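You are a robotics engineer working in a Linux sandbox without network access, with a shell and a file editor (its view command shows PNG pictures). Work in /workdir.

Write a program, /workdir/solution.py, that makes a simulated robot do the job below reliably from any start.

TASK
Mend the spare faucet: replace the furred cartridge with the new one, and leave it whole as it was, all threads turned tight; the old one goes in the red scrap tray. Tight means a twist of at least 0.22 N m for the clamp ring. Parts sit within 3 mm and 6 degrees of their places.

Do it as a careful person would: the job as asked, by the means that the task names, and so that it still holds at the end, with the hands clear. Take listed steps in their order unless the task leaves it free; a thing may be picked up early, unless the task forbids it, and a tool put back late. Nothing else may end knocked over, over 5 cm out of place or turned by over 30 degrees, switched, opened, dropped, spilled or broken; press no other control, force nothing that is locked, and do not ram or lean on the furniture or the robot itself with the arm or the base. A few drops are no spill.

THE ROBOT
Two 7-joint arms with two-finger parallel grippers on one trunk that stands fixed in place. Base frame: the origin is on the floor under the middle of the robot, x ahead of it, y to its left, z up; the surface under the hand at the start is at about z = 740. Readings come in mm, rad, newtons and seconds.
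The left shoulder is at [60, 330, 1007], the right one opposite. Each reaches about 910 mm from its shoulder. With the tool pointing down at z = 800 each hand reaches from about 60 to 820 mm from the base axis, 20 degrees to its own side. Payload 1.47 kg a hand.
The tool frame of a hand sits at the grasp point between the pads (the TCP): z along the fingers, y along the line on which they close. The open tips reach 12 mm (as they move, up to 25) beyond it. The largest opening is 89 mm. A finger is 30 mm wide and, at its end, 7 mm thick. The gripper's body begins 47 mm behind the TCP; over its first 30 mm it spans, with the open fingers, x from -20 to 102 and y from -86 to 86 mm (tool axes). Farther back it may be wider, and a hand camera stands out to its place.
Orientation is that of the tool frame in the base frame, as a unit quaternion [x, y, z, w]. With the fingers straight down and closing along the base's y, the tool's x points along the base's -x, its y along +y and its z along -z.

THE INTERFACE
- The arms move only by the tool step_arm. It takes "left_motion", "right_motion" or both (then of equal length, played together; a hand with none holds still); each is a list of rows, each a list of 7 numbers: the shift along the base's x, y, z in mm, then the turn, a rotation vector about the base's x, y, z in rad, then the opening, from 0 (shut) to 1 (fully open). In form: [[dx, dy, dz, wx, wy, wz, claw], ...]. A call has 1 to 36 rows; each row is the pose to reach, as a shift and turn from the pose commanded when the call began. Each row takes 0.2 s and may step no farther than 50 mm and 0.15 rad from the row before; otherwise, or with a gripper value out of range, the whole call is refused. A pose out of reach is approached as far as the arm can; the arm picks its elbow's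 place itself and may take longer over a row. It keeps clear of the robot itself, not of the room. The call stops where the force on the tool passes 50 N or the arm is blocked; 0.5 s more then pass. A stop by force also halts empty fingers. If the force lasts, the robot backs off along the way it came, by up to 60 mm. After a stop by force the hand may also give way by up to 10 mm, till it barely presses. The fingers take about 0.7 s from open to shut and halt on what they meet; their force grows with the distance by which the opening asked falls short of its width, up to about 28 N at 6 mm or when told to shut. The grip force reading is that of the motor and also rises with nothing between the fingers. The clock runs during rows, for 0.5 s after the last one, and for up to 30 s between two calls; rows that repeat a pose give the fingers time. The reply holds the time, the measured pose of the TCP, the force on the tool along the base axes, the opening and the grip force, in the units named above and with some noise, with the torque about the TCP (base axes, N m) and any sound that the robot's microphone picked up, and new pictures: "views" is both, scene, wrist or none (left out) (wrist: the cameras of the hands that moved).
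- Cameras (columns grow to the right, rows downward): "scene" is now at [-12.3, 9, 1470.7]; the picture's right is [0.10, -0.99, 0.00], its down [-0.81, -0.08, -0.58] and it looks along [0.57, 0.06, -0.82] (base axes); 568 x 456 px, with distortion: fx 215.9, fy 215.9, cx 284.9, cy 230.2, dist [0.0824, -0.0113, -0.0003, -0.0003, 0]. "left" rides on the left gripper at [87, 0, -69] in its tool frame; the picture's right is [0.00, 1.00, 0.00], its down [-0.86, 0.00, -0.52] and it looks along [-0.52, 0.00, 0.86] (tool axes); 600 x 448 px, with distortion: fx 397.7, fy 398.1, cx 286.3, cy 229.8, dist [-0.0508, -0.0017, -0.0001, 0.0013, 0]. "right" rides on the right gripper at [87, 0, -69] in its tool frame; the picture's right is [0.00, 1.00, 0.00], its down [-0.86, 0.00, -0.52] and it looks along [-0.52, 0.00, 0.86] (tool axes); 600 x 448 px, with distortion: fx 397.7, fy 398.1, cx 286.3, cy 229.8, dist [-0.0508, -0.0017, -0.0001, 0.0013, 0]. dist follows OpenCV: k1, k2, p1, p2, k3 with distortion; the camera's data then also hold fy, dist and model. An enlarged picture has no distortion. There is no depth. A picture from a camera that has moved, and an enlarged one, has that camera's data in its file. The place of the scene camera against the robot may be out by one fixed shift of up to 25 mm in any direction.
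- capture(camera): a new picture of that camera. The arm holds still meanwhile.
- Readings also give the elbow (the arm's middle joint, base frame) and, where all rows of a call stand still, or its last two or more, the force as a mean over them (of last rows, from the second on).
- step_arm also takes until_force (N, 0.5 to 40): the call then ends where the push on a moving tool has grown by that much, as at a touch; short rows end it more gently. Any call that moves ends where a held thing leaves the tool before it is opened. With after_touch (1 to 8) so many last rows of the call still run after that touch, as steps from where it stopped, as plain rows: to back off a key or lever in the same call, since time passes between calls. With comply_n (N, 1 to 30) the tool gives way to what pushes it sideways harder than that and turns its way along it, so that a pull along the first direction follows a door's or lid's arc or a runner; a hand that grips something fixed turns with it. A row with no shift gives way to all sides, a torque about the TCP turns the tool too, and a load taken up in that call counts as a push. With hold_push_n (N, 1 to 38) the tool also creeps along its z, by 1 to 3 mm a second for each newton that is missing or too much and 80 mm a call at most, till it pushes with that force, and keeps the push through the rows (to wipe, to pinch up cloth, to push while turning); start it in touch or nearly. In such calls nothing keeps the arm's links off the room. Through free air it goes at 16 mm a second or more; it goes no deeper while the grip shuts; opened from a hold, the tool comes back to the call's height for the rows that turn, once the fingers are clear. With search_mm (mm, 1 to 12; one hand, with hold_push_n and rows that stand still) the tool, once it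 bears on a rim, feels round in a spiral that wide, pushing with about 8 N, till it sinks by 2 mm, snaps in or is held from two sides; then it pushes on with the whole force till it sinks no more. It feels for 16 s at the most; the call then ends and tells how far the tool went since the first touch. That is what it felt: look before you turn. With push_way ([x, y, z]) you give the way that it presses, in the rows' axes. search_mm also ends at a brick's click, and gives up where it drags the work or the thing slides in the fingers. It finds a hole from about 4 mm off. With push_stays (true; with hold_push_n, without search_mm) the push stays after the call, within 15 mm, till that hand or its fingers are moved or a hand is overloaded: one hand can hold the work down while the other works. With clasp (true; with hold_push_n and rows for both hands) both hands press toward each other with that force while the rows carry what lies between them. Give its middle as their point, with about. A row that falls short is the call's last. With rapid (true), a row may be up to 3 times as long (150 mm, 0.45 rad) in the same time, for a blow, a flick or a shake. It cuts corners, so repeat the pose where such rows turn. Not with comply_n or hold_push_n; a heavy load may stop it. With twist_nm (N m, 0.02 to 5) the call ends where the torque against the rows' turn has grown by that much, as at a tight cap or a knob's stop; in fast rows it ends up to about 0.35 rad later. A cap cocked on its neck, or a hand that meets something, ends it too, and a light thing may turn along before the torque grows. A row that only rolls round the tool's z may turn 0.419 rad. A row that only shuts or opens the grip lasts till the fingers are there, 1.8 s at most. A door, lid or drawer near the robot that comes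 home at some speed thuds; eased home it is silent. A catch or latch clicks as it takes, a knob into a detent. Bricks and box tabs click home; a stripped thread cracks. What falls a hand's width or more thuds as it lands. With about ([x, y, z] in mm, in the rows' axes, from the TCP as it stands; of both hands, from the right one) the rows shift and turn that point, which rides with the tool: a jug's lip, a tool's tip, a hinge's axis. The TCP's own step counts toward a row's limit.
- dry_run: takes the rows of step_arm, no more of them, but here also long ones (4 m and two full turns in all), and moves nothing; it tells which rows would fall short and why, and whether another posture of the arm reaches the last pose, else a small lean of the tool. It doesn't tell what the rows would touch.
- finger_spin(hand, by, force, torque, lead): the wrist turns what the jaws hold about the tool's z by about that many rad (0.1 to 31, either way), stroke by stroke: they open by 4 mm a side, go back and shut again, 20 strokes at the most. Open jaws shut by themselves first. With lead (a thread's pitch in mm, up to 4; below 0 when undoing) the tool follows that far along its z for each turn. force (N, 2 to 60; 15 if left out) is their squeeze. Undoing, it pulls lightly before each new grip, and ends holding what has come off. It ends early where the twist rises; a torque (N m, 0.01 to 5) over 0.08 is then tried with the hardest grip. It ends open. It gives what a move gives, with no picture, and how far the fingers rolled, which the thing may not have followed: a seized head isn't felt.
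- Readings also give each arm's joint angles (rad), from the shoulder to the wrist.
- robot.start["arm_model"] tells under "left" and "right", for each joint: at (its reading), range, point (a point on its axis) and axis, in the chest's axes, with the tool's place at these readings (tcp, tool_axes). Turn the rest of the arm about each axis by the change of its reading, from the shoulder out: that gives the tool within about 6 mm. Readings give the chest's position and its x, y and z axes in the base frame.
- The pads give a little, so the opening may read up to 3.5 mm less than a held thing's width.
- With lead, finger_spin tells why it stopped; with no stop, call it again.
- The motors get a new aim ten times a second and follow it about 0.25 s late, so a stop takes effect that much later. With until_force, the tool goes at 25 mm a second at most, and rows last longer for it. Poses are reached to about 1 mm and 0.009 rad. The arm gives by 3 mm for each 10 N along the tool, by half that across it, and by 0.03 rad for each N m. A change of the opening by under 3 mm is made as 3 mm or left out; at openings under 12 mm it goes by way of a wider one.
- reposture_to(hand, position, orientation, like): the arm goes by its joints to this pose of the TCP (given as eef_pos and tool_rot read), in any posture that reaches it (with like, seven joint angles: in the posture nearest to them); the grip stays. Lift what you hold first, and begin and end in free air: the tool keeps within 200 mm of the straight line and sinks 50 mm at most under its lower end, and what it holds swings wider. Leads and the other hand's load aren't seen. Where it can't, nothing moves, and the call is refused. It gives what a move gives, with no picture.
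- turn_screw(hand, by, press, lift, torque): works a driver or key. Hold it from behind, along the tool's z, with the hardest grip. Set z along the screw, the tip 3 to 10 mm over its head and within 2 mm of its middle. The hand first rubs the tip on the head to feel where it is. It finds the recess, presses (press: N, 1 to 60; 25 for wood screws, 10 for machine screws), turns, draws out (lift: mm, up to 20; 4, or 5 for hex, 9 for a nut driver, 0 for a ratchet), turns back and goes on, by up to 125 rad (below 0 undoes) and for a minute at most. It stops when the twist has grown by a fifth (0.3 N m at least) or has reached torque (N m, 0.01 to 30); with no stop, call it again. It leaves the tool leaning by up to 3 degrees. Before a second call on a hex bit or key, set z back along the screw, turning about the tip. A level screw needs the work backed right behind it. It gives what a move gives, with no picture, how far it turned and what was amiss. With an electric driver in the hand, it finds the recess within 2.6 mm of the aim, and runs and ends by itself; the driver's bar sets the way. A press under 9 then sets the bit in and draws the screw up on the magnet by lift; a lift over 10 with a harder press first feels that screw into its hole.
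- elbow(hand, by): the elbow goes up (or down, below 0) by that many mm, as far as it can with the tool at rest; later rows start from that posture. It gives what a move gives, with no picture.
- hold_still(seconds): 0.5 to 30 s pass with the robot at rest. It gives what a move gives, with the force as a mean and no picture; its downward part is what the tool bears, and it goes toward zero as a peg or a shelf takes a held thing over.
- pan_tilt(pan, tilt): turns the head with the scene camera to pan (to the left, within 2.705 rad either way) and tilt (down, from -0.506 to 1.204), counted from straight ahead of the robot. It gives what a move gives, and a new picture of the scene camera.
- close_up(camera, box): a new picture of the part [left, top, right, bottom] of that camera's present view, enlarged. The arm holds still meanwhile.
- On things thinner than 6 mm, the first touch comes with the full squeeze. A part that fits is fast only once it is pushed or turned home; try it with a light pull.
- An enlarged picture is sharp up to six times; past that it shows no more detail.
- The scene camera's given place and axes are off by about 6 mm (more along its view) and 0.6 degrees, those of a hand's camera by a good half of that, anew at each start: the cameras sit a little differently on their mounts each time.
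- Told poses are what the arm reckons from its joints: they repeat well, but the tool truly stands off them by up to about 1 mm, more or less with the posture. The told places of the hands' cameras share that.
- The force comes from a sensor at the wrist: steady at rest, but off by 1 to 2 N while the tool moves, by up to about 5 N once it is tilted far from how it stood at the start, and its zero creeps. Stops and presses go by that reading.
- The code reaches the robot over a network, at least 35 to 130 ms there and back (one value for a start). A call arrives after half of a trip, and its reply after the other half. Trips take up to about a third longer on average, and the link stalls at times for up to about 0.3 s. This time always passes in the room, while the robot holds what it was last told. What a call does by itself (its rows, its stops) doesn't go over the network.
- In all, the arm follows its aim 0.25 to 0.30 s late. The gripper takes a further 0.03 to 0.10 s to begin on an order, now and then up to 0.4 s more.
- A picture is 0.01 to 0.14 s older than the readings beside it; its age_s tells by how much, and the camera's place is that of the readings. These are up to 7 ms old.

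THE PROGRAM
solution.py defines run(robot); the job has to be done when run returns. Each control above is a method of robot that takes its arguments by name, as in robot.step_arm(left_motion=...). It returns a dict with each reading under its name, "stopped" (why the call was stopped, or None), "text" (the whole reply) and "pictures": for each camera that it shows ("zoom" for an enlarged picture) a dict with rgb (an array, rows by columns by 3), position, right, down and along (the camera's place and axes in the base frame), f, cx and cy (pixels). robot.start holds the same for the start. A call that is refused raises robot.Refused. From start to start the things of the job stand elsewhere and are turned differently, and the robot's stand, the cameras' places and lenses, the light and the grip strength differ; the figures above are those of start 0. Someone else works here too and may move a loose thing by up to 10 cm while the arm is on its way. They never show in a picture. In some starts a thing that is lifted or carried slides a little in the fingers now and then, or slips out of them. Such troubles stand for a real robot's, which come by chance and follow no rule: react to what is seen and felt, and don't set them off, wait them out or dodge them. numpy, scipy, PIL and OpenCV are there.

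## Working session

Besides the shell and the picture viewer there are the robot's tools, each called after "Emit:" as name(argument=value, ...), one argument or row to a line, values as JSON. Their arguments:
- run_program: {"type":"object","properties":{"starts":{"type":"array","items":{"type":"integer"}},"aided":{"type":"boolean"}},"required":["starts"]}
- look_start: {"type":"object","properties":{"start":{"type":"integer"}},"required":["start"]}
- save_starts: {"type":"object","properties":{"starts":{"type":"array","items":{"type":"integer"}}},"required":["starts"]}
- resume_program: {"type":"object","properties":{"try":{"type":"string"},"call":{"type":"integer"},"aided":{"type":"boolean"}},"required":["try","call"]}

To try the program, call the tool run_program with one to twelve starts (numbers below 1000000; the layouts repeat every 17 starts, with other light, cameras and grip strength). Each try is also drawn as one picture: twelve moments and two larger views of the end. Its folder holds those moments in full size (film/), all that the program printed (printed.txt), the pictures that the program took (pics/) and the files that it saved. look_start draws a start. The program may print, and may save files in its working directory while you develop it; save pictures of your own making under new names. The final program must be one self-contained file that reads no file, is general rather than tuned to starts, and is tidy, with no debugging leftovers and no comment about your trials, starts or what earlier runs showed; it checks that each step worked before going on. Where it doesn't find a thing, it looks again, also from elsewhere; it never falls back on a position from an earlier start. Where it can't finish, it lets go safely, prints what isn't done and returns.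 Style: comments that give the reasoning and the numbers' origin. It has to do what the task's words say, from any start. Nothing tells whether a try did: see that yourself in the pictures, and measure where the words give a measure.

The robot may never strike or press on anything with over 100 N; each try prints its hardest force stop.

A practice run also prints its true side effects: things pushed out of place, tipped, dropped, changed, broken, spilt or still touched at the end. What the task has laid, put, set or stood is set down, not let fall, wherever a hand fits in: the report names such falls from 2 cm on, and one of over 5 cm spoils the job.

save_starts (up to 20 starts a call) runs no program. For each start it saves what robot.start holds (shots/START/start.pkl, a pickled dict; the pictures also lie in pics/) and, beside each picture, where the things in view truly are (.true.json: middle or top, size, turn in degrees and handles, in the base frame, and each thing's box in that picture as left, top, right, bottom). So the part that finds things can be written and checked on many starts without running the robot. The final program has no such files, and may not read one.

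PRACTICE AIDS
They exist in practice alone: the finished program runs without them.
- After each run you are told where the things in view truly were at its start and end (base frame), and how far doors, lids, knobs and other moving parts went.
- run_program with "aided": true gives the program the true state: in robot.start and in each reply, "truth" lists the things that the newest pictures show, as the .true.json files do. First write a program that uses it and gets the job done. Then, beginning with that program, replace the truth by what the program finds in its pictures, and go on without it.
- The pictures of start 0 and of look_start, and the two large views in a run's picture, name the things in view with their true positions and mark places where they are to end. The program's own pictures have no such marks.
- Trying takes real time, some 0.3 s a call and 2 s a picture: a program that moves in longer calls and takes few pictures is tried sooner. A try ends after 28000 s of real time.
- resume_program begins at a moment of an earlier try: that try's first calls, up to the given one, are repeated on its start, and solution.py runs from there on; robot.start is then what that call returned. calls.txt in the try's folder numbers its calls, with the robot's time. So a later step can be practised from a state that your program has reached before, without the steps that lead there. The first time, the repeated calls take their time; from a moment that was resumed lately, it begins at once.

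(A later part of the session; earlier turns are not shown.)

```bash
cd /workdir; cat src/g_work.py
```

```text
# ---------------------------------------------------------------------------------------- handling

CLEAR = 20    # mm kept round and under a travelling hand and its part
SPARE = 22    # by which the fingers open wider than a part
LIFTED = 205  # height of the TCP over the table at which an empty hand clears the whole faucet


def headroom(cloud, pose, relief):
    points = pose(cloud)
    return (points[:, 2] - relief[cells_of(points)]).min()


class Handler:
    """Finds, takes, carries and sets down things on the table round the faucet."""

    def __init__(self, robot):
        self.link = Link(robot)
        self.left, self.right = self.hands = Hand(self.link, "left"), Hand(self.link, "right")
        self.bench = Bench(self.link)
        self.faucet = Faucet("faucet", BODY)
        self.leaflet = Thing("leaflet", LEAFLET)
        self.things = [self.faucet, self.leaflet]
        self.setbacks = 0  # in the present step
        self.random = np.random.default_rng(0)

    def whim(self, count=None):
        """A random cost, so that after a setback the same choice isn't made again."""
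        return self.random.uniform(0, 40 * self.setbacks, count)

    def other(self, hand):
        return self.right if hand is self.left else self.left

    # ---- moving

    def relief(self, margin, without=None, clutter=0):
        """Heights of the known things, grown by a margin; other things on the table count as so high."""
        heights = np.where(self.bench.free, 0, clutter).astype(np.float32) + np.float32(self.bench.level)
        for thing in self.things:
            if thing.pose and thing is not without:
                points = thing.pose(thing.shape.cloud)
                np.maximum.at(heights, cells_of(points), points[:, 2])
        return cv2.dilate(heights, cv2.getStructuringElement(cv2.MORPH_ELLIPSE, (2 * (margin // CELL) + 1,) * 2))

    def travel(self, hand, goal):
        """Up, across and down to a pose, or to as low over it as is clear. Parts are carried low."""
        if goal is not hand.home:
            self.go_home(self.other(hand))
        relief, cloud = self.relief(CLEAR, clutter=30), hand.cloud(hand.opening)  # the trays are at most 30 high
        if hand.part:
            cloud = np.vstack([cloud, hand.held(hand.part.shape.cloud)])

        def lowest(pose):
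            return pose.p[2] + CLEAR - headroom(cloud, pose, relief)

        start = hand.pose
        cruise = max(map(lowest, [start] + hand.path(goal, 15)))
        if not hand.part and apart(start.p, goal.p) > 60:  # the faucet may not stand where it was seen
            cruise = max(cruise, self.bench.level + LIFTED)
        over, end = (goal.at_height(max(goal.p[2], z)) for z in (cruise, lowest(goal)))
        if start.p[2] < cruise - 2:
            hand.move(start.at_height(cruise), 10 if hand.part else 25)
        hand.move(over, 22 if hand.part else 40)
        if end.p[2] < over.p[2] - 2:
            if not hand.part:
                hand.move(end, 25)
            elif hand.move(end, 5, until_force=5):
                raise Setback(f"something is in the way under the {hand.part.name}")

    def go_home(self, *hands):
        for hand in hands:
            if apart(hand.pose.p, hand.home.p) > 20:
                self.travel(hand, hand.home)
                hand.straighten()

    def hover(self, hand, pose):
        """Brings an open hand, or one with a part, as near to a pose as it can, to look from there."""
        if not hand.part and hand.claw < 1:
            self.travel(hand, hand.pose)
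            hand.open(89)
        self.travel(hand, hand.drawn_in(pose))

    def view_table(self, anchor=None):
        self.go_home(*self.hands)
        self.bench.look(anchor)
        poses = self.bench.poses_of(LEAFLET, spread(-40, 40, 2.5) * DEG)  # it faces the reader
        self.leaflet.pose = poses[0] if poses else None

    # ---- finding

    def look(self, hand, thing, point, radius):
        """A picture for finding a thing in, with all else that is known to be there noted."""
        view = hand.look(point, radius)
        poses = {other: other.pose for other in self.things}
        for each in self.hands:
            view.hide(each.pose(finger_cloud(round(each.opening))))
            if each.part:
                poses[each.part] = each.pose @ each.held
        for other, pose in poses.items():
            if pose and other is not thing:
                view.hide(pose(other.shape.cloud))
        return view

    def sight(self, view, thing, pose, side, depth, lean=0):
        """Measures a thing from a rough pose, which may be out by so much across and along the view, and in lean."""
        shape, ground = thing.shape, self.bench.level
        if not isinstance(thing, Part):
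            return settle(view, shape, [pose], side, depth, Z)
        middle, R = pose(shape.middle), thing.levelled(pose.R)
        flat, ray = Pose(middle - R @ shape.middle, R), middle - view.camera.p
        height = flat(shape.cloud)[:, 2].min() - ground
        # Most often a part lies flat, and on the table. The less a fit is free, the less reflections can mislead it.
        fits = [(0, settle(view, shape, thing.tipped(pose, lean, 8), side, depth, AXES)),
                (1, settle(view, shape, [flat], side, depth, Z))]
        if height < 25:
            fits.append((1.5, settle(view, shape, [flat.moved(-ray * height / ray[2])], side + 2, 0, Z)))
        return max(((favour + seen.weight - max(ground - 2 - seen.pose(shape.cloud)[:, 2].min(), 0), seen)
                    for favour, seen in fits), key=lambda judged: judged[0])[1]

    def may_lie(self, hand, thing, pose):
        """Nothing lies in the table, in another thing, or behind the leaflet, whose print can suggest anything."""
        points = pose(thing.shape.cloud[::5])
        x, y, _ = self.leaflet.pose.inverse(pose(thing.shape.middle)) if self.leaflet.pose else -X
        sunk = sum(other.shape.contains(other.pose.inverse(points)).mean()
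                   for other in self.things if other.pose and other is not thing)
        return points[:, 2].min() > self.bench.level - 20 - hand.doubt and sunk < 0.25 and (x < -10 or abs(y) > 220)

    def nearer(self, hand, point):
        """This hand, unless it can't reach down to a point and the other is free to do better."""
        other = self.other(hand)
        low = np.r_[point[:2], self.bench.level + 100]
        return other if not hand.part and hand.overreach(low) > max(other.overreach(low), 0) else hand

    def confirm(self, thing, hand):
        """Measures a thing from close by. Tells whether it is at rest about where it was expected."""
        hand = self.nearer(hand, thing.pose.p)
        focus, radius = thing.focus
        for heading in thing.headings(hand):
            point = np.r_[thing.pose(focus)[:2], thing.pose(thing.shape.cloud)[:, 2].max() + max(60, 0.85 * radius)]
            # The camera stands behind the TCP and looks forward: from 35 mm farther on it sees under a held part.
            self.hover(hand, Pose(point + 35 * bool(hand.part) * level(heading), facing(heading)))
            for _ in range(4):  # until it is seen twice in the same place
                before, thing.spot = thing.pose, thing.pose(thing.shape.middle)
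                view = self.look(hand, thing, before(focus), radius + hand.doubt)
                poses = [before] + peaks(view, thing.shape, thing.lookalikes(before), disc(8, 2), 2, 1)
                sighting = weightiest(self.sight(view, thing, pose, 8 + hand.doubt, 6 + hand.doubt) for pose in poses)
                if not thing.is_in(view, sighting) or not self.may_lie(hand, thing, sighting.pose):
                    break
                thing.pose = sighting.pose
                if np.linalg.norm(thing.pose(focus) - before(focus)) < max(3, radius / 20):
                    if not isinstance(thing, Part):  # the table's height is known better than it can be seen
                        thing.pose = thing.pose.at_height(self.bench.level)
                    return True
        thing.pose = None
        return False

    def guesses(self, view, thing, spot, radius, pitch):
        """Rough poses of a thing near a spot: the best for each way of lying, and on the faucet."""
        shape, pitch = thing.shape, max(pitch, thing.shape.radius / 18)
        leaning = [turn(angle * DEG * Y) for angle in (30, 60, 120, 150)] if shape.round else []  # against something
        for rest in [*thing.rests, *leaning]:
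            poses = thing.turned(thing.resting(rest, spot), pitch)
            found = peaks(view, shape, poses, disc(radius, pitch), pitch, 20)
            yield from [pose for pose in found if thing.has_colour(view, pose)][:3 if shape.round else 6]
        if isinstance(thing, Part) and apart(spot, self.faucet.pose.p) < radius + 30:
            seat = self.faucet.pose.moved(thing.seat * Z)
            heights = spread(0, self.faucet.shape.cloud[:, 2].max() + 4 - thing.seat, 4)
            yield from peaks(view, shape, [seat, *thing.lookalikes(seat)], disc(6, 3, heights), 3, 3)
            if shape.round:  # it may hang askew on the stem or stick in the bore's mouth
                yield from peaks(view, shape, thing.tipped(seat, 60, 12), disc(27, 3, heights), 3, 6)

    def search(self, thing, hand, spot, quarters):
        """Looks round a spot, facing so many quarter turns outward, and then at the likeliest places enlarged."""
        hand = self.nearer(hand, spot)
        spot, heading = np.r_[spot[:2], self.bench.level], quarters * hand.usual
        # From this height the middle of the picture lies 75 mm ahead of the TCP, and the fingers hide its far corners.
        height = LIFTED + 80 * isinstance(thing, Faucet)
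        self.hover(hand, Pose(spot + height * Z - 25 * level(heading), facing(heading)))
        shape, wide = thing.shape, self.look(hand, thing, spot, 300)
        rough = [self.sight(wide, thing, pose, 4, 14) for pose in self.guesses(wide, thing, spot, 130, 4)]
        rough = [sighting.pose for sighting in sorted(rough, key=lambda s: -s.weight)
                 if sighting.weight > 0.5 and self.may_lie(hand, thing, sighting.pose)]
        for _ in range(3):
            if not rough:
                break
            place = rough[0](shape.middle)
            view = self.look(hand, thing, place, shape.radius + 25)
            best = weightiest(self.sight(view, thing, pose, 4, 12, lean=16)
                              for pose in rough if apart(pose(shape.middle), place) < 30)
            if thing.is_in(view, best) and self.may_lie(hand, thing, best.pose):
                thing.pose = best.pose
                return True
            rough = [pose for pose in rough if apart(pose(shape.middle), place) >= 30]
        return False

    def lookouts(self, thing):
        """Spots and headings to search at: where it was, where the scene camera points, then all the table."""
        if thing.spot is not None:
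            yield from product([thing.spot], (1, -1))
            if not any(hand.part for hand in self.hands):
                self.view_table()
        for spot in self.bench.hints(thing)[:4]:
            if not any(other.pose and apart(other.pose(other.shape.middle), spot) < 25 for other in self.things):
                yield from product([spot], (1, 2))
        in_reach = np.any([hand.overreach(CELLS + self.bench.level * Z) < 0 for hand in self.hands], axis=0)
        spots = self.bench.places(in_reach, 150)
        last = spots.mean(axis=0) if thing.spot is None else thing.spot
        for spot in sorted(spots, key=lambda spot: apart(spot, last)):
            yield spot, (-1, 2, 1)[self.setbacks % 3]

    def find(self, thing, hand):
        """Makes sure where a thing is, with this hand if it reaches."""
        if thing.pose and self.confirm(thing, hand):
            return
        if isinstance(thing, Part):  # it may have fallen on the faucet, or have been moved with it
            self.find(self.faucet, self.right)
        for spot, quarters in self.lookouts(thing):
            if self.search(thing, hand, spot, quarters) and self.confirm(thing, hand):
                return
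        raise Setback(f"the {thing.name} is nowhere to be seen")

    def measure(self, hand, onlooker=None):
        """Finds how the part sits in the fingers, where it may have slid and tipped. Tells whether it was seen."""
        part, tool = hand.part, hand.pose
        pose = tool @ hand.held
        view = self.look(onlooker or hand, part, pose(part.shape.middle), part.shape.radius + 20)
        pads = hand.held.inverse(15 * Z)
        poses = [pose.moved(spin=tool.R @ (0, tip, roll), about=pads) for tip in spread(-24, 24, 4) * DEG
                 for roll in ([0] if part.shape.round else spread(-9, 9, 3) * DEG)]
        shifts = grid(spread(-12, 12, 2), (-1, 1), spread(-6, 34, 2)) @ tool.R.T
        guesses = [pose] + peaks(view, part.shape, poses, shifts, 2, 5)
        best = weightiest(settle(view, part.shape, [guess], 2, 3, AXES) for guess in guesses)
        seen = part.is_in(view, best) and best.count > 2.5 * part.shape.radius  # else the fingers hide its bulk
        if seen:
            hand.held = tool.inverse @ best.pose
        return seen

    # ---- taking and setting down

    def drag(self, hand, part):
        """Presses the shut fingers on a part and draws it by up to 50 mm to where there is more room."""
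        bench, cloud = self.bench, part.pose(part.shape.cloud)
        top = cloud[cloud[:, 2] > cloud[:, 2].max() - 0.5].mean(axis=0)
        near, wide = self.relief(3, without=part), self.relief(CLEAR, without=part)
        gaps, shifts = room(bench.table & (near < cloud[:, 2].min() + 5)), disc(50, 10)
        on_the_way = [cells_of(cloud[::20] + share * shifts[:, None]) for share in (0.3, 0.6, 1)]
        gains = sum(gaps[cells].min(axis=1) for cells in on_the_way) + 60 * bench.free[on_the_way[-1]].mean(axis=1)
        shift, shut, choices = shifts[np.argmax(gains + self.whim(len(shifts)) / 10)], hand.cloud(0), []
        for heading, lean in product(spread(0, 2 * np.pi, 30 * DEG), disc(45, 15) * DEG):
            R = turn(lean) @ facing(heading)
            tips = finger_cloud(0) @ R.T
            pose = Pose(top - tips[tips[:, 2] < tips[:, 2].min() + 1].mean(axis=0), R)
            if all(hand.reaches(each) and headroom(shut, each, near) > 2 for each in (pose, pose.moved(shift))):
                choices.append((max(-headroom(PALM, pose, wide), 0) + 50 * np.linalg.norm(lean) + self.whim(), pose))
        if choices:
            pose = min(choices, key=lambda choice: choice[0])[1]
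            self.travel(hand, hand.pose)
            hand.open(0)
            self.travel(hand, pose)
            if hand.feel(pose.moved(-6 * Z)) and hand.pose.p[2] < pose.p[2] + 6:
                hand.play(np.outer(spread(0, 1, 0.07)[1:], np.r_[shift, 0, 0, 0]), hold_push_n=5, push_way=[0, 0, -1])
                part.pose = part.pose.moved(shift)

    def grip(self, hand, part):
        """Shuts the fingers on a part that has just been found, by the best grasp that there is room for."""
        relief, choices = self.relief(3, without=part), []
        for pose, width, cost in part.grasps(hand.usual):
            for spare in (SPARE, SPARE / 2) if hand.reaches(pose) else ():
                lack = max(2 - headroom(hand.cloud(width + SPARE / 2, width + spare), pose, relief), 0)
                if lack < 5:
                    choices.append((cost + 15 * lack - 4 * spare + self.whim(), pose.moved(lack * Z), width, spare))
        if not choices:
            self.drag(hand, part)
            raise Setback(f"there was no room for the fingers at the {part.name}")
        choices.sort(key=lambda choice: choice[0])
        if hand is self.right and part.pose.tilt > np.pi / 4:  # the left hand will have to get at it too
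            choices = [(cost, pose, width, spare) for cost, pose, width, spare in choices[:30]
                       if any(self.meetings(part, pose.inverse @ part.pose, width))] or choices
        _, pose, width, hand.spare = choices[0]
        self.travel(hand, pose)
        hand.open(width + hand.spare)
        if hand.feel(pose):  # a low rim beside the part still leaves enough of it between the fingers
            if hand.pose.p[2] > pose.p[2] + 8:
                raise Setback(f"the fingers met something on the way to the {part.name}")
            hand.move(hand.pose.moved(3 * Z))
        hand.grip(width)

    def lift(self, hand, part):
        """Lifts a gripped part straight up; the snaps let go at about 10 N."""
        hand.part, hand.held = part, hand.pose.inverse @ part.pose
        pose, part.pose = part.pose, None
        if hand.move(hand.pose.moved(20 * Z), 4, until_force=25):
            hand.part, part.pose = None, pose
            raise Setback(f"the {part.name} doesn't come up")

    def free_spot(self, hand, R):
        """Where to park the held part with these axes: near the faucet, far from the edge, with room to take it."""
        bench, part, relief = self.bench, hand.part, self.relief(CELL) - self.bench.level
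        spots, resting = bench.places(bench.free, 10), part.resting(R, np.zeros(3))
        under = cells_of(spots[:, None] + resting(part.shape.cloud[::50]))
        # Open fingers take up 35 mm beside a part, of which the free top leaves out 10. From 25 mm over the
        # TCP on, the hand takes up 110. Each need has 10 mm added, as a slight lack costs little.
        needs = [(45, relief < 1), (35, bench.free), (120, relief < (resting @ hand.held.inverse).p[2] + 25)]
        lacks = [need - room(mask)[under].min(axis=1) for need, mask in needs]
        lacks += [each.overreach(spots + LIFTED * Z) + 20
                  for each in self.hands if each.side in (hand.side, part.taker)]
        lacks += [(180 - room(bench.table)[cells_of(spots)]) / 5]  # a lesser need: room for a fallen part to roll
        costs = 0.6 * (np.maximum(lacks, 0) ** 2).sum(axis=0) + 0.4 * apart(spots, self.faucet.spot)
        return spots[np.argmin(costs + self.whim(len(spots)))]

    def axes_to_rest(self, hand, aim):
        """The held part's axes in the nearest way of resting, turned to that aim if it has one."""
        R = hand.part.levelled(facing(hand.usual) @ hand.held.R)
        return R if hand.part.aim(R) is None else turn((aim - hand.part.aim(R)) * Z) @ R

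    def bring(self, hand, place):
        """Carries the part over place(), the pose it is to have, and measures it there.

        Returns the tool's pose for that place, and whether the part was seen in the fingers.
        """
        self.travel(hand, place() @ hand.held.inverse)
        seen = self.measure(hand)
        goal = place() @ hand.held.inverse
        self.travel(hand, goal)
        return goal, seen

    def release(self, hand):
        part = hand.part
        part.pose = hand.pose @ hand.held
        hand.open(hand.opening + hand.spare)
        hand.move(hand.pose.moved(30 * Z), 10)

    def set_down(self, hand, spot=None):
        """Sets the part down on a spot, or on a free one, turned so that the right hand can take it again."""
        part, aim = hand.part, self.right.usual
        spot = self.free_spot(hand, self.axes_to_rest(hand, aim)) if spot is None else spot
        goal, seen = self.bring(hand, lambda: part.resting(self.axes_to_rest(hand, aim), spot))
        if not hand.feel(goal.moved(-15 * Z)) or hand.pose.p[2] > goal.p[2] + (5 if seen else 25):
            raise Setback(f"the {part.name} didn't touch down where it should")
        self.release(hand)

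    def meetings(self, part, held, width):
        """Ways to pass on a part that the right hand holds so: a cost, that hand's pose, and the left one's grasp."""
        giver, taker = self.right, self.left
        # Both arms reach this with the fingers level, over the faucet's top and away from the table's edge.
        place = (np.clip(self.faucet.spot[0] - 70, 450, 550), 40, self.bench.level + 285)
        around = cKDTree(held.inverse(giver.cloud(width, width + SPARE)))
        for heading in spread(0, 2 * np.pi, 15 * DEG) if part.shape.round else (0, np.pi):
            grasp = part.grasp(heading)
            gap = around.query(grasp(taker.cloud(part.width, part.width + SPARE)), distance_upper_bound=10)[0].min()
            for roll in spread(0, 2 * np.pi, 15 * DEG) if gap > 3 else ():
                taking = Pose(place, turn(-np.pi / 2 * X) @ facing(roll))
                offer = taking @ Pose(R=grasp.R.T) @ held.inverse
                strain = max(giver.strain(offer.R), taker.strain(taking.R))
                if strain < 2.8 and offer.R[:, 2] @ (0, 1, -1) > 0.85:  # the right hand points left or down
                    yield max(strain, 2) - 0.05 * min(gap, 10) + self.whim() / 200, offer, grasp

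    def hand_over(self):
        """Passes the right hand's part to the left, which takes it as if it stood upright, if there is a way."""
        giver, taker, part = self.right, self.left, self.right.part
        self.travel(giver, giver.pose)
        self.measure(giver)
        plans = list(self.meetings(part, giver.held, giver.opening))
        if not plans:
            return False
        _, offer, grasp = min(plans, key=lambda plan: plan[0])
        self.travel(giver, offer)
        self.measure(giver)
        taker.spare = SPARE
        taker.open(part.width + SPARE)
        taker.move(giver.pose @ giver.held @ grasp @ Pose(-70 * Z), 30)
        self.measure(giver, onlooker=taker)
        goal = giver.pose @ giver.held @ grasp
        taker.move(goal @ Pose(-60 * Z), 10)
        if taker.feel(goal):
            raise Setback(f"the left hand met something on the way to the {part.name}")
        taker.grip(part.width)
        held = taker.pose.inverse @ giver.pose @ giver.held
        giver.open(giver.opening + SPARE)
        taker.part, taker.held = part, held
        giver.back_off()
        return True

    def regroup(self):
        """After a setback: frees the hands, parks what they hold, and looks at the table afresh."""
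        for hand in sorted(self.hands, key=lambda hand: bool(hand.part)):
            if not hand.part and hand.claw == 0:
                hand.open(hand.opening + SPARE / 2)
            if apart(hand.pose.p, hand.home.p) > 20:
                hand.back_off()
            if hand.part:
                self.measure(hand)  # it may have tipped in the fingers, and now reach lower
                self.bench.free &= apart(CELLS, hand.pose.p) > 40  # something unknown may have been put there
                self.set_down(hand)
        self.view_table()
```

```bash
cd /workdir; cat src/h_job.py; cat dev/harness.py; cat dev/x8.py; cat dev/t54.py
```

```text
# ----------------------------------------------------------------------------------------- the job

class Repair(Handler):
    def __init__(self, robot):
        super().__init__(robot)
        # Seats and resting heights were measured by touch. The cartridge is held by its neck, over the bore's rim.
        cartridge = dict(shape=CARTRIDGE, rests=(ON_FOOT, ON_SIDE), width=25, tips=38, seat=66,
                         handles=[(0, 0, 17), (0, 0, 4), (0, 0, 53)])
        any_way = (ON_FOOT, ON_TOP, ON_SIDE)
        self.old = Part("furred cartridge", hue=BRASS, taker="left", **cartridge)
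        self.new = Part("new cartridge", hue=BLUE, **cartridge)
        self.ring = Part("clamp ring", RING, BRASS, any_way, width=47, seat=90, proud=4, pitch=1.5,
                         handles=[(0, 0, 8)])
        self.dome = Part("dome cover", DOME, None, any_way, width=54, seat=88, proud=1.5, press=31,
                         handles=[(0, 0, 10)])
        self.lever = Part("lever", LEVER, None, LEVER_RESTS, width=38, seat=124, proud=1, press=0,
                          handles=[(56, 0, 22), (0, 0, 14), (38, 0, 22), (76, 0, 22)])
        self.tray = Thing("scrap tray", TRAY, RED)
        self.things += [self.old, self.new, self.ring, self.dome, self.lever, self.tray]
        self.faucet.build([self.old, self.ring, self.dome, self.lever])

    def steps(self):
        parts = (self.lever, self.dome, self.ring)
        return ([("find the faucet", self.survey),
                 ("find the scrap tray", partial(self.find, self.tray, self.left)),
                 ("find the new cartridge", partial(self.find, self.new, self.right))]
                + [(f"take off the {part.name}", partial(self.take_off, part)) for part in (*parts, self.old)]
                + [("put the furred cartridge in the scrap tray", self.scrap)]
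                + [(f"fit the {part.name}", partial(self.mount, part)) for part in (self.new, *parts[::-1])]
                + [("see that the furred cartridge is still in the tray", self.scrap),
                   ("take the hands away", partial(self.go_home, *self.hands))])

    def insist(self, step):
        """Every step begins by looking at how things stand, so after a setback it can simply be begun again."""
        for self.setbacks in range(7):
            try:
                if self.setbacks:
                    self.link("hold_still", seconds=2)  # what has fallen comes to rest
                    self.regroup()
                step()
                return True
            except Exception as setback:  # of any kind, as a useless picture may leave nothing to compute with
                print("Setback:", setback)
        return False

    def let_go(self):
        """Leaves the hands empty and clear; if no place is found for a part, it is set down where it is."""
        if not self.insist(self.regroup):
            for hand in self.hands:
                with suppress(Setback):
                    if hand.part:
                        hand.feel(hand.pose.at_height(self.bench.level))
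                    hand.open(hand.opening + SPARE)
                    hand.back_off()

    # ---- getting to know the place

    def survey(self):
        self.view_table()
        self.find(self.faucet, self.right)
        self.touch_table()
        self.calibrate_right()
        self.find(self.faucet, self.right)
        self.calibrate_left()
        self.view_table(anchor=self.faucet)

    def touch_table(self):
        hand, bench = self.right, self.bench
        spots = bench.places(bench.free, 10)
        gaps = np.minimum(room(bench.free), room(self.relief(CELL) < bench.level + 50) - 70)[cells_of(spots)]
        spot = spots[np.argmax(np.minimum(gaps, 80) - np.maximum(hand.overreach(spots) + 50, 0)
                               - 0.05 * apart(spots, self.faucet.spot) + self.whim(len(spots)))]
        goal = Pose(spot + tip_reach(0) * Z, facing(hand.usual))
        self.travel(hand, goal.moved(30 * Z))
        hand.open(0)
        if not hand.feel(goal.moved(-25 * Z)):
            raise Setback("the table isn't where it was expected")
        # The arm gives by 0.3 mm for each newton.
        bench.level = hand.pose.p[2] - tip_reach(0) + 0.3 * hand.reading("ft_force")[2]
        self.faucet.pose = self.faucet.pose.at_height(bench.level)

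    def sight_lever(self, hand, pose):
        """The lever on the faucet, as an uncalibrated camera sees it from this pose of the hand."""
        self.hover(hand, pose)
        lever = self.faucet.pose.moved(self.lever.seat * Z)
        view = self.look(hand, self.faucet, lever(LEVER.middle), 65)
        sighting = settle(view, LEVER, [lever], 2 * hand.doubt, hand.doubt + 4, Z)
        if not self.lever.is_in(view, sighting):
            raise Setback("the lever isn't on the faucet where it was seen")
        return view, sighting.pose

    def calibrate_right(self):
        """Views from opposite sides show the camera's shift, views from near and far its turn."""
        hand, top = self.right, self.faucet.pose(self.faucet.shape.cloud[:, 2].max() * Z)
        views = [(0, (0, 0, 60)), (0, (50, 20, 150)), (np.pi, (-40, 25, 150)), (np.pi, (0, 0, 60))]
        seen = [self.sight_lever(hand, Pose(top + shift, facing(hand.usual + about))) for about, shift in views]
        correction, misfit = camera_correction(*zip(*seen), self.bench.level + self.lever.seat)
        if misfit > 0.7:  # a sighting is good to 0.4 mm
            raise Setback("the views of the lever don't agree")
        hand.correction, hand.doubt = correction, 0

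    def calibrate_left(self):
        """The left hand needs less precision; one look at the lever, whose place is now known, will do."""
        hand, lever = self.left, self.faucet.pose((self.lever.seat * Z))
        view, seen = self.sight_lever(hand, Pose(lever + (-20, 90, 100), facing(-hand.usual)))
        hand.correction, hand.doubt = hand.correction.moved((lever - seen.p) @ view.told.R), 0

    # ---- taking apart

    def regrip(self, ring, centre, wrist):
        """Takes the ring afresh, about its axis, with the last joint at this angle."""
        hand = self.right
        hand.open(ring.width + 17)
        hand.spin(hand.wrist - wrist)
        hand.move(Pose(centre, facing(hand.heading)))
        hand.grip(ring.width)

    def unscrew(self, ring):
        """Turns the gripped ring in strokes over the wrist's range until a light pull lifts it."""
        hand, rise = self.right, ring.pitch * 4.9 / (2 * np.pi)
        for _ in range(8):  # the thread has about three turns, which take four strokes
            if not hand.move(hand.pose.moved(8 * Z), 1, until_force=5):
                ring.pose = ring.pose.moved(8 * Z)
                return
            self.regrip(ring, ring.pose(ring.grasp().p), 2.4)
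            if hand.spin(4.9, rise, 0.3, twist_nm=0.9):
                raise Setback("the clamp ring doesn't turn")
            ring.pose = ring.pose.moved(rise * Z)
        raise Setback("the clamp ring doesn't come off")

    def take(self, hand, part):
        """Finds a part and takes it up, with this hand if it reaches. Returns the hand that has it."""
        self.find(part, hand)
        hand = self.nearer(hand, part.pose(part.shape.middle))
        self.grip(hand, part)
        if part.pitch and self.faucet.seats(part):
            self.unscrew(part)
        self.lift(hand, part)
        return hand

    def take_off(self, part):
        if part in self.faucet.parts:
            self.find(self.faucet, self.right)
            self.faucet.build(self.faucet.parts[:-1])
            part.pose = self.faucet.pose.moved(part.seat * Z)
        self.set_down(self.take(self.right, part))

    def fetch(self, hand, part, suits):
        """Ends with the part in this hand in a way that suits; each round that doesn't leaves it better placed."""
        for _ in range(5):
            holder = self.take(hand, part)
            if holder is hand and suits():
                return
            if holder is hand and (hand.pose @ hand.held).tilt > np.pi / 4 and self.hand_over():
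                holder = self.left
            self.set_down(holder)
        raise Setback(f"no good hold was found on the {part.name}")

    def scrapped(self):
        """Looks whether the furred cartridge is in the tray, nearer to its floor than to its 30 mm rim."""
        self.find(self.tray, self.left)
        self.find(self.old, self.left)
        x, y, z = self.tray.pose.inverse(self.old.pose(CARTRIDGE.cloud)).T
        return abs(x.mean()) < 60 and abs(y.mean()) < 70 and z.min() < 15

    def scrap(self):
        if not self.scrapped():
            self.fetch(self.left, self.old, lambda: True)
            self.set_down(self.left, self.tray.pose(4 * Z))
            if not self.scrapped():
                raise Setback("the furred cartridge isn't in the tray")

    # ---- building up

    def holds_well(self):
        """Whether the right hand has its part about in the grasp by which it is mounted."""
        hand = self.right
        grasp = hand.held.inverse
        straight = hand.part.shape.round or abs(attitude(grasp.R)[0]) < 20 * DEG
        return straight and grasp.R[2, 2] < -np.cos(12 * DEG) and apart(grasp(15 * Z), (0, 0)) < 8

    def insert(self, part):
        """Lowers the held part onto its seat and lets go of it."""
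        hand, faucet = self.right, self.faucet
        self.travel(hand, hand.pose)
        self.find(faucet, hand)
        seat = faucet.pose((part.seat + part.proud) * Z)
        goal, seen = self.bring(hand, lambda: Pose(seat, self.axes_to_rest(hand, faucet.pose.yaw)))
        if not seen or not self.holds_well():
            raise Setback(f"the {part.name} has shifted in the fingers")
        self.link.snapped = False
        if not hand.feel(goal.moved(-6 * Z)):
            raise Setback(f"the {part.name} met no seat")
        # Heights are seen to 2 mm. The clearances are 0.5 to 1.5 mm, and a rim holds a part up by 5 mm or more.
        if hand.pose.p[2] > goal.p[2] + 3.5:
            hand.play(np.zeros((3, 6)), hold_push_n=8, search_mm=3, push_way=[0, 0, -1])
        if hand.pose.p[2] > goal.p[2] + 3.5:
            raise Setback(f"the {part.name} doesn't go down to its seat")
        part.pose = hand.pose @ hand.held
        hand.open(part.width + SPARE)

    def tighten(self, ring):
        """Screws the ring down until the twist rises, then by small steps to well over the 0.22 N m asked for."""
        hand = self.right
        centre = self.faucet.pose((ring.seat + ring.proud) * Z) + ring.grasp().p
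        drop = ring.pitch * 4.4 / (2 * np.pi)
        for stroke in range(9):
            self.regrip(ring, centre - min(stroke * drop, ring.proud - 1) * Z, -2.4)
            if hand.spin(-4.4, -drop - 1, 0.2, twist_nm=0.15):  # 1 mm more presses it into the thread with 3 N
                firm = 0
                for _ in range(12):
                    hand.spin(-0.04)
                    firm += hand.reading("torque")[2] > 0.38  # a reading is good to 0.1, so two are wanted
                    if firm == 2:
                        hand.open(ring.width + 17)
                        return
        raise Setback("the clamp ring doesn't get tight")

    def press(self, part):
        """Presses a part home with the finger tips on its top, as it would slide through a grip."""
        hand = self.right
        top = part.seat + part.proud + part.shape.cloud[:, 2].max()
        goal = Pose(self.faucet.pose((top + tip_reach(part.press)) * Z), facing(hand.heading))
        hand.move(goal.moved(8 * Z), 10)
        hand.open(part.press)
        if not hand.feel(goal.moved(-8 * Z)):
            raise Setback(f"the {part.name} isn't there to be pressed")
        for force in (26, 32):  # push fits take up to 24 N
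            if not self.link.snapped:
                hand.play(np.zeros((10, 6)), hold_push_n=force)
        hand.back_off()
        if not self.link.snapped:
            raise Setback(f"the {part.name} wasn't heard to snap on")

    def inspect(self, part):
        """Checks a part against its seat, with some margin to the 6 degrees that are allowed."""
        part.pose = seat = self.faucet.pose.moved(part.seat * Z)
        self.find(part, self.right)
        off = seat.inverse @ part.pose
        if np.linalg.norm(off.p) > 3 or off.tilt > 5 * DEG or not part.shape.round and abs(off.yaw) > 3.5 * DEG:
            raise Setback(f"the {part.name} doesn't sit right")

    def mount(self, part):
        self.fetch(self.right, part, self.holds_well)
        self.insert(part)
        if part.pitch:
            self.tighten(part)
        if part.press is not None:
            self.press(part)
        self.inspect(part)
        self.faucet.build(self.faucet.parts + [part])


def run(robot):
    repair = Repair(robot)
    steps = repair.steps()
    while steps and repair.insist(steps[0][1]):
        del steps[0]
    if steps:
        repair.let_go()
        print("Not done:", "; ".join(name for name, _ in steps))


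# ================================================================== development harness (not in the final file)
import pickle as _pk, time as _tm, traceback as _tb, builtins as _bi
np.set_printoptions(precision=1, suppress=True, linewidth=200)
_log = open('log.txt', 'w'); _T = {}; _D = []; _R = [None]
_N = {'lever': 'faucet lever', 'faucet': 'spare faucet'}
def _p(*a):
    t = _R[0].link.now['time'] if _R[0] else 0
    _log.write(f'[{t:.0f}] ' + ' '.join(str(x) for x in a) + '\n'); _log.flush()
def print(*a):
    _p('***', *a); _bi.print(*a)
_call = Link.__call__
def _lc(self, control, **k):
    r = _call(self, control, **k)
    for t in r.get('truth', []) or []: _T[t['name']] = t
    h = [l for l in r['text'].split('\n') if l.startswith('heard') or 'reach' in l or 'search' in l.lower()]
    if h: _p('   ', control, h)
    if r.get('stopped') and 'until_force' not in k and 'twist_nm' not in k: _p('   STOP', r['stopped'][:150])
    return r
Link.__call__ = _lc
def _err(thing, pose):
    t = _T.get(_N.get(thing.name, thing.name))
    if not t or pose is None: return ''
    if 'centre' not in t: return f"err {pose(4 * Z) - t['top']} yaw {(pose.yaw / DEG - t['yaw'] + 90) % 180 - 90:.1f}"
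    m = np.array([35, 0, 50.]) if thing.name == 'faucet' else thing.shape.middle
    s = f"err {pose(m) - t['centre']} tilt {pose.tilt / DEG:.1f}/{t['tilt']}"
    return s + ('' if thing.shape.round else f" yaw {wrap(pose.yaw - t['yaw'] * DEG) / DEG:.1f}")
_Q = []
_isin = Thing.is_in
def _ii(self, view, s):
    r = _isin(self, view, s); _Q.append(f'{s.quality:.2f}/{s.count}' + ('' if r else f'!c{view.share_of(self.hue, self.shape, s.pose):.2f}')); return r
Thing.is_in = _ii
def _wrap(cls, name, after):
    f = getattr(cls, name)
    def g(self, *a, **k):
        t0 = _tm.process_time(); n = len(_Q)
        r = f(self, *a, **k)
        _p(name, after(self, r, *a, **k), *_Q[n:], f'cpu {_tm.process_time() - t0:.1f}'); del _Q[n:]
        return r
    setattr(cls, name, g)
_wrap(Handler, 'confirm', lambda s, r, th, h: f'{th.name} {r} {th.pose.p if th.pose else ""} {_err(th, th.pose)} q {np.round(h.reading("joint angles")[:3], 1)}')
_wrap(Handler, 'search', lambda s, r, th, h, sp, hd: f'{th.name} at {sp[:2]} {hd:.0f} {r} {_err(th, th.pose)}')
_wrap(Handler, 'measure', lambda s, r, h, onlooker=None: f'{h.part.name} {"ONLOOKER" if onlooker else ""} {r} tcp-in-part {h.held.inverse.p} lean {180 - h.held.tilt / DEG:.1f} {_err(h.part, h.pose @ h.held)}')
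_wrap(Handler, 'grip', lambda s, r, h, p: f'{h.side} {p.name} at {h.pose.p} hd {h.heading / DEG:.0f} lean {180 - h.pose.tilt / DEG:.0f} w {h.opening} spare {h.spare}')
_wrap(Handler, 'set_down', lambda s, r, h, sp=None: f'{h.side} at {h.pose.p}')
_LT = [0]
_wrap(Handler, 'lift', lambda s, r, h, p: _LT.__setitem__(0, s.link.now['time']) or f'{p.name} {h.pose.p}')
_play0 = Hand.play
def _pl(self, steps, **o):
    p0, t0, part = self.pose.p, self.link.now['time'], self.part
    try: return _play0(self, steps, **o)
    except Setback as e:
        if 'slipped' in str(e): _p('SLIP', part.name, 'from', p0, 'to', self.pose.p, 'planned', np.array(steps)[-1][:3], f'call began {t0 - _LT[0]:.1f} s after lift, lasted {self.link.now["time"] - t0:.1f}', self.link.now.get('stopped'))
        raise
Hand.play = _pl
_wrap(Handler, 'hand_over', lambda s, r: f'{r}')
_wrap(Repair, 'touch_table', lambda s, r: f'{s.bench.level:.2f} at {s.right.pose.p} F {s.right.reading("ft_force")}')
_wrap(Repair, 'calibrate_right', lambda s, r: f'{s.right.correction.p}')
_wrap(Repair, 'calibrate_left', lambda s, r: f'{s.left.correction.p}')
_wrap(Repair, 'unscrew', lambda s, r, p: f'{s.right.pose.p}')
_wrap(Repair, 'insert', lambda s, r, p: f'{p.name} off seat {s.faucet.pose.inverse(p.pose.p) - p.seat * Z}')
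_wrap(Repair, 'tighten', lambda s, r, p: f'wrist {s.right.wrist}')
_wrap(Repair, 'press', lambda s, r, p: f'{p.name} {s.right.pose.p}')
def _insp(s, r, p):
    o = s.faucet.pose.moved(p.seat * Z).inverse @ p.pose
    return f'{p.name} off {o.p} tilt {o.tilt / DEG:.1f} yaw {o.yaw / DEG:.1f}'
_wrap(Repair, 'inspect', _insp)
_look = Handler.look
def _lk(self, hand, thing, point, radius):
    v = _look(self, hand, thing, point, radius)
    import sys
    _D.append(dict(tag=sys._getframe(1).f_code.co_name, name=thing.name, t=self.link.now['time'], side=hand.side, w=hand.opening,
                   tool=(hand.pose.p, hand.pose.R), corr=(hand.correction.p, hand.correction.R), depth=v.depth.astype(np.float16), point=point,
                   prior=(lambda p: p and (p.p, p.R))(hand.pose @ hand.held if thing is hand.part else thing.pose), truth=dict(_T),
                   faucet=self.faucet.pose and (self.faucet.pose.p, self.faucet.pose.R), parts=[p.name for p in self.faucet.parts],
                   pic=dict(position=v.told.p, right=v.told.R[:, 0], down=v.told.R[:, 1], along=v.told.R[:, 2], f=v.f[0], fy=v.f[1], cx=v.centre[0], cy=v.centre[1],
                            rgb=cv2.imencode('.png', v.rgb)[1].tobytes())))
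    return v
Handler.look = _lk
_init = Repair.__init__
def _ri(self, robot):
    _init(self, robot); _R[0] = self
Repair.__init__ = _ri
_run = run
def run(robot):
    try:
        (globals().get('experiment') or _run)(robot)
    except Exception:
        _p('EXC', _tb.format_exc()); _bi.print('EXC', _tb.format_exc()[-300:])
    _p('END cpu', _tm.process_time())
    _pk.dump(_D, open('data.pkl', 'wb'))


# ---- state at each setback, for resume_program
import os as _os
_S = []
def _pp(p): return p and (p.p, p.R)
def _state(j, step):
    return dict(t=j.link.now['time'], step=step, start=_T0[0], level=j.bench.level, shift=j.bench.shift, first=j.bench.first, free=j.bench.free, table=j.bench.table,
                parts=[p.name for p in j.faucet.parts], things={t.name: (_pp(t.pose), t.spot) for t in j.things}, setbacks=j.setbacks,
                hands={h.side: (_pp(h.correction), h.doubt, h.claw, h.spare, h.part and h.part.name, _pp(h.held)) for h in j.hands})
_T0 = [None]; _STEP = [0]
_insist = Repair.insist
def _ins(self, step):
    if _T0[0] is None: _T0[0] = {k: v for k, v in self.link.robot.start.items() if k != 'truth'}
    r = _insist(self, step); _STEP[0] += 1
    return r
Repair.insist = _ins
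_print = print
def print(*a):
    _print(*a)
    if a[0] == 'Setback:':
        _S.append(_state(_R[0], _STEP[0])); _pk.dump(_S, open('state.pkl', 'wb'))
        _SAME.append(str(a[1]))
        if 'nowhere' in _SAME[-1] or _SAME[-3:] == [_SAME[-1]] * 3 and 'INJ' not in _SAME[-1]: raise KeyError('dev stop')
_SAME = []
def _restore(robot, run, t):
    s = min(_pk.load(open(f'/workdir/runs/{run}/state.pkl', 'rb')), key=lambda s: abs(s['t'] - t))
    class Fake: start = s['start']
    j = Repair(Fake); j.link.robot, j.link.now = robot, robot.start; _T0[0] = s['start']; _STEP[0] = s['step']
    N = {t.name: t for t in j.things}; P = lambda p: p and Pose(*p)
    j.faucet.build([N[n] for n in s['parts']])
    for n, (p, spot) in s['things'].items(): N[n].pose, N[n].spot = P(p), spot
    for h in j.hands:
        c, h.doubt, h.claw, h.spare, n, held = s['hands'][h.side]; h.correction, h.part, h.held = P(c), n and N[n], P(held)
    b = j.bench; b.level, b.shift, b.first, b.free, b.table = (s[k] for k in ('level', 'shift', 'first', 'free', 'table'))
    return j, s
def _go_on(j, s, count=99):
    j.insist(j.regroup); _STEP[0] = s['step']
    for name, step in j.steps()[s['step']:s['step'] + count]:
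        if not j.insist(step): return _p('FAILED', name)
_lookouts = Handler.lookouts
def _lo(self, thing):
    import itertools
    return itertools.islice(_lookouts(self, thing), 14)
Handler.lookouts = _lo
_wrap(Handler, 'drag', lambda s, r, h, p: f'{h.side} {p.name} hand {h.pose.p} hd {h.heading / DEG:.0f} z {h.pose.R[:, 2]} F {h.reading("ft_force")} part {p.pose.p}')
def experiment(robot):
    j, s = _restore(robot, '053_start81012', 0)
    j.faucet.build([j.new, j.ring, j.dome]); j.old.pose = None
    j.lever.spot = np.array([733., -240, 755]); s['step'] = 11
    _p([n for n, _ in j.steps()][11])
    _go_on(j, s, 1)
exec(open('/workdir/dev/vt.py').read())
import sys,time,os
j=Repair(_Rb); j.bench.level=740; j.right.doubt=0; j.leaflet.pose=None
files=sorted(glob.glob('/workdir/runs/0[345]*/data.pkl')); files=[f for f in files if int(f.split('/')[3][:3])>=33][int(sys.argv[1])::2]
for f in files:
    D=pickle.load(open(f,'rb')); c=0
    for i,d in enumerate(D):
        if d['tag']!='search' or d['name'] not in ('lever','dome cover') or d['pic']['f']<450: continue
        t=d['truth'].get({'lever':'faucet lever'}.get(d['name'],d['name']))
        if not t: continue
        if isinstance(d['pic']['rgb'],bytes): d['pic']['rgb']=cv2.imdecode(np.frombuffer(d['pic']['rgb'],np.uint8),1)
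        v=dv(d); part=PARTS[d['name']]; j.faucet=faucet_of(d); j.things=[j.faucet]; t0=time.time()
        spot=np.r_[d['point'][:2],740]
        S=[j.sight(v,part,p,4,12) for p in j.guesses(v,part,spot,30,3)]
        S=[s for s in S if j.may_lie(j.right,part,s.pose) and part.has_colour(v,s.pose)]
        nxt=D[i+1]['tag'] if i+1<len(D) else ''
        b=weightiest(S) if S else None
        print(f.split('/')[3],round(d['t']),d['name'][:5],'tilt',t['tilt'],'off',round(float(apart(spot,t['centre']))),'old','OK' if nxt=='confirm' else '--','new',b and (round(float(b.weight),1),round(float(np.linalg.norm(b.pose(part.shape.middle)-t['centre'])))),f'{time.time()-t0:.0f}s',flush=True)
```

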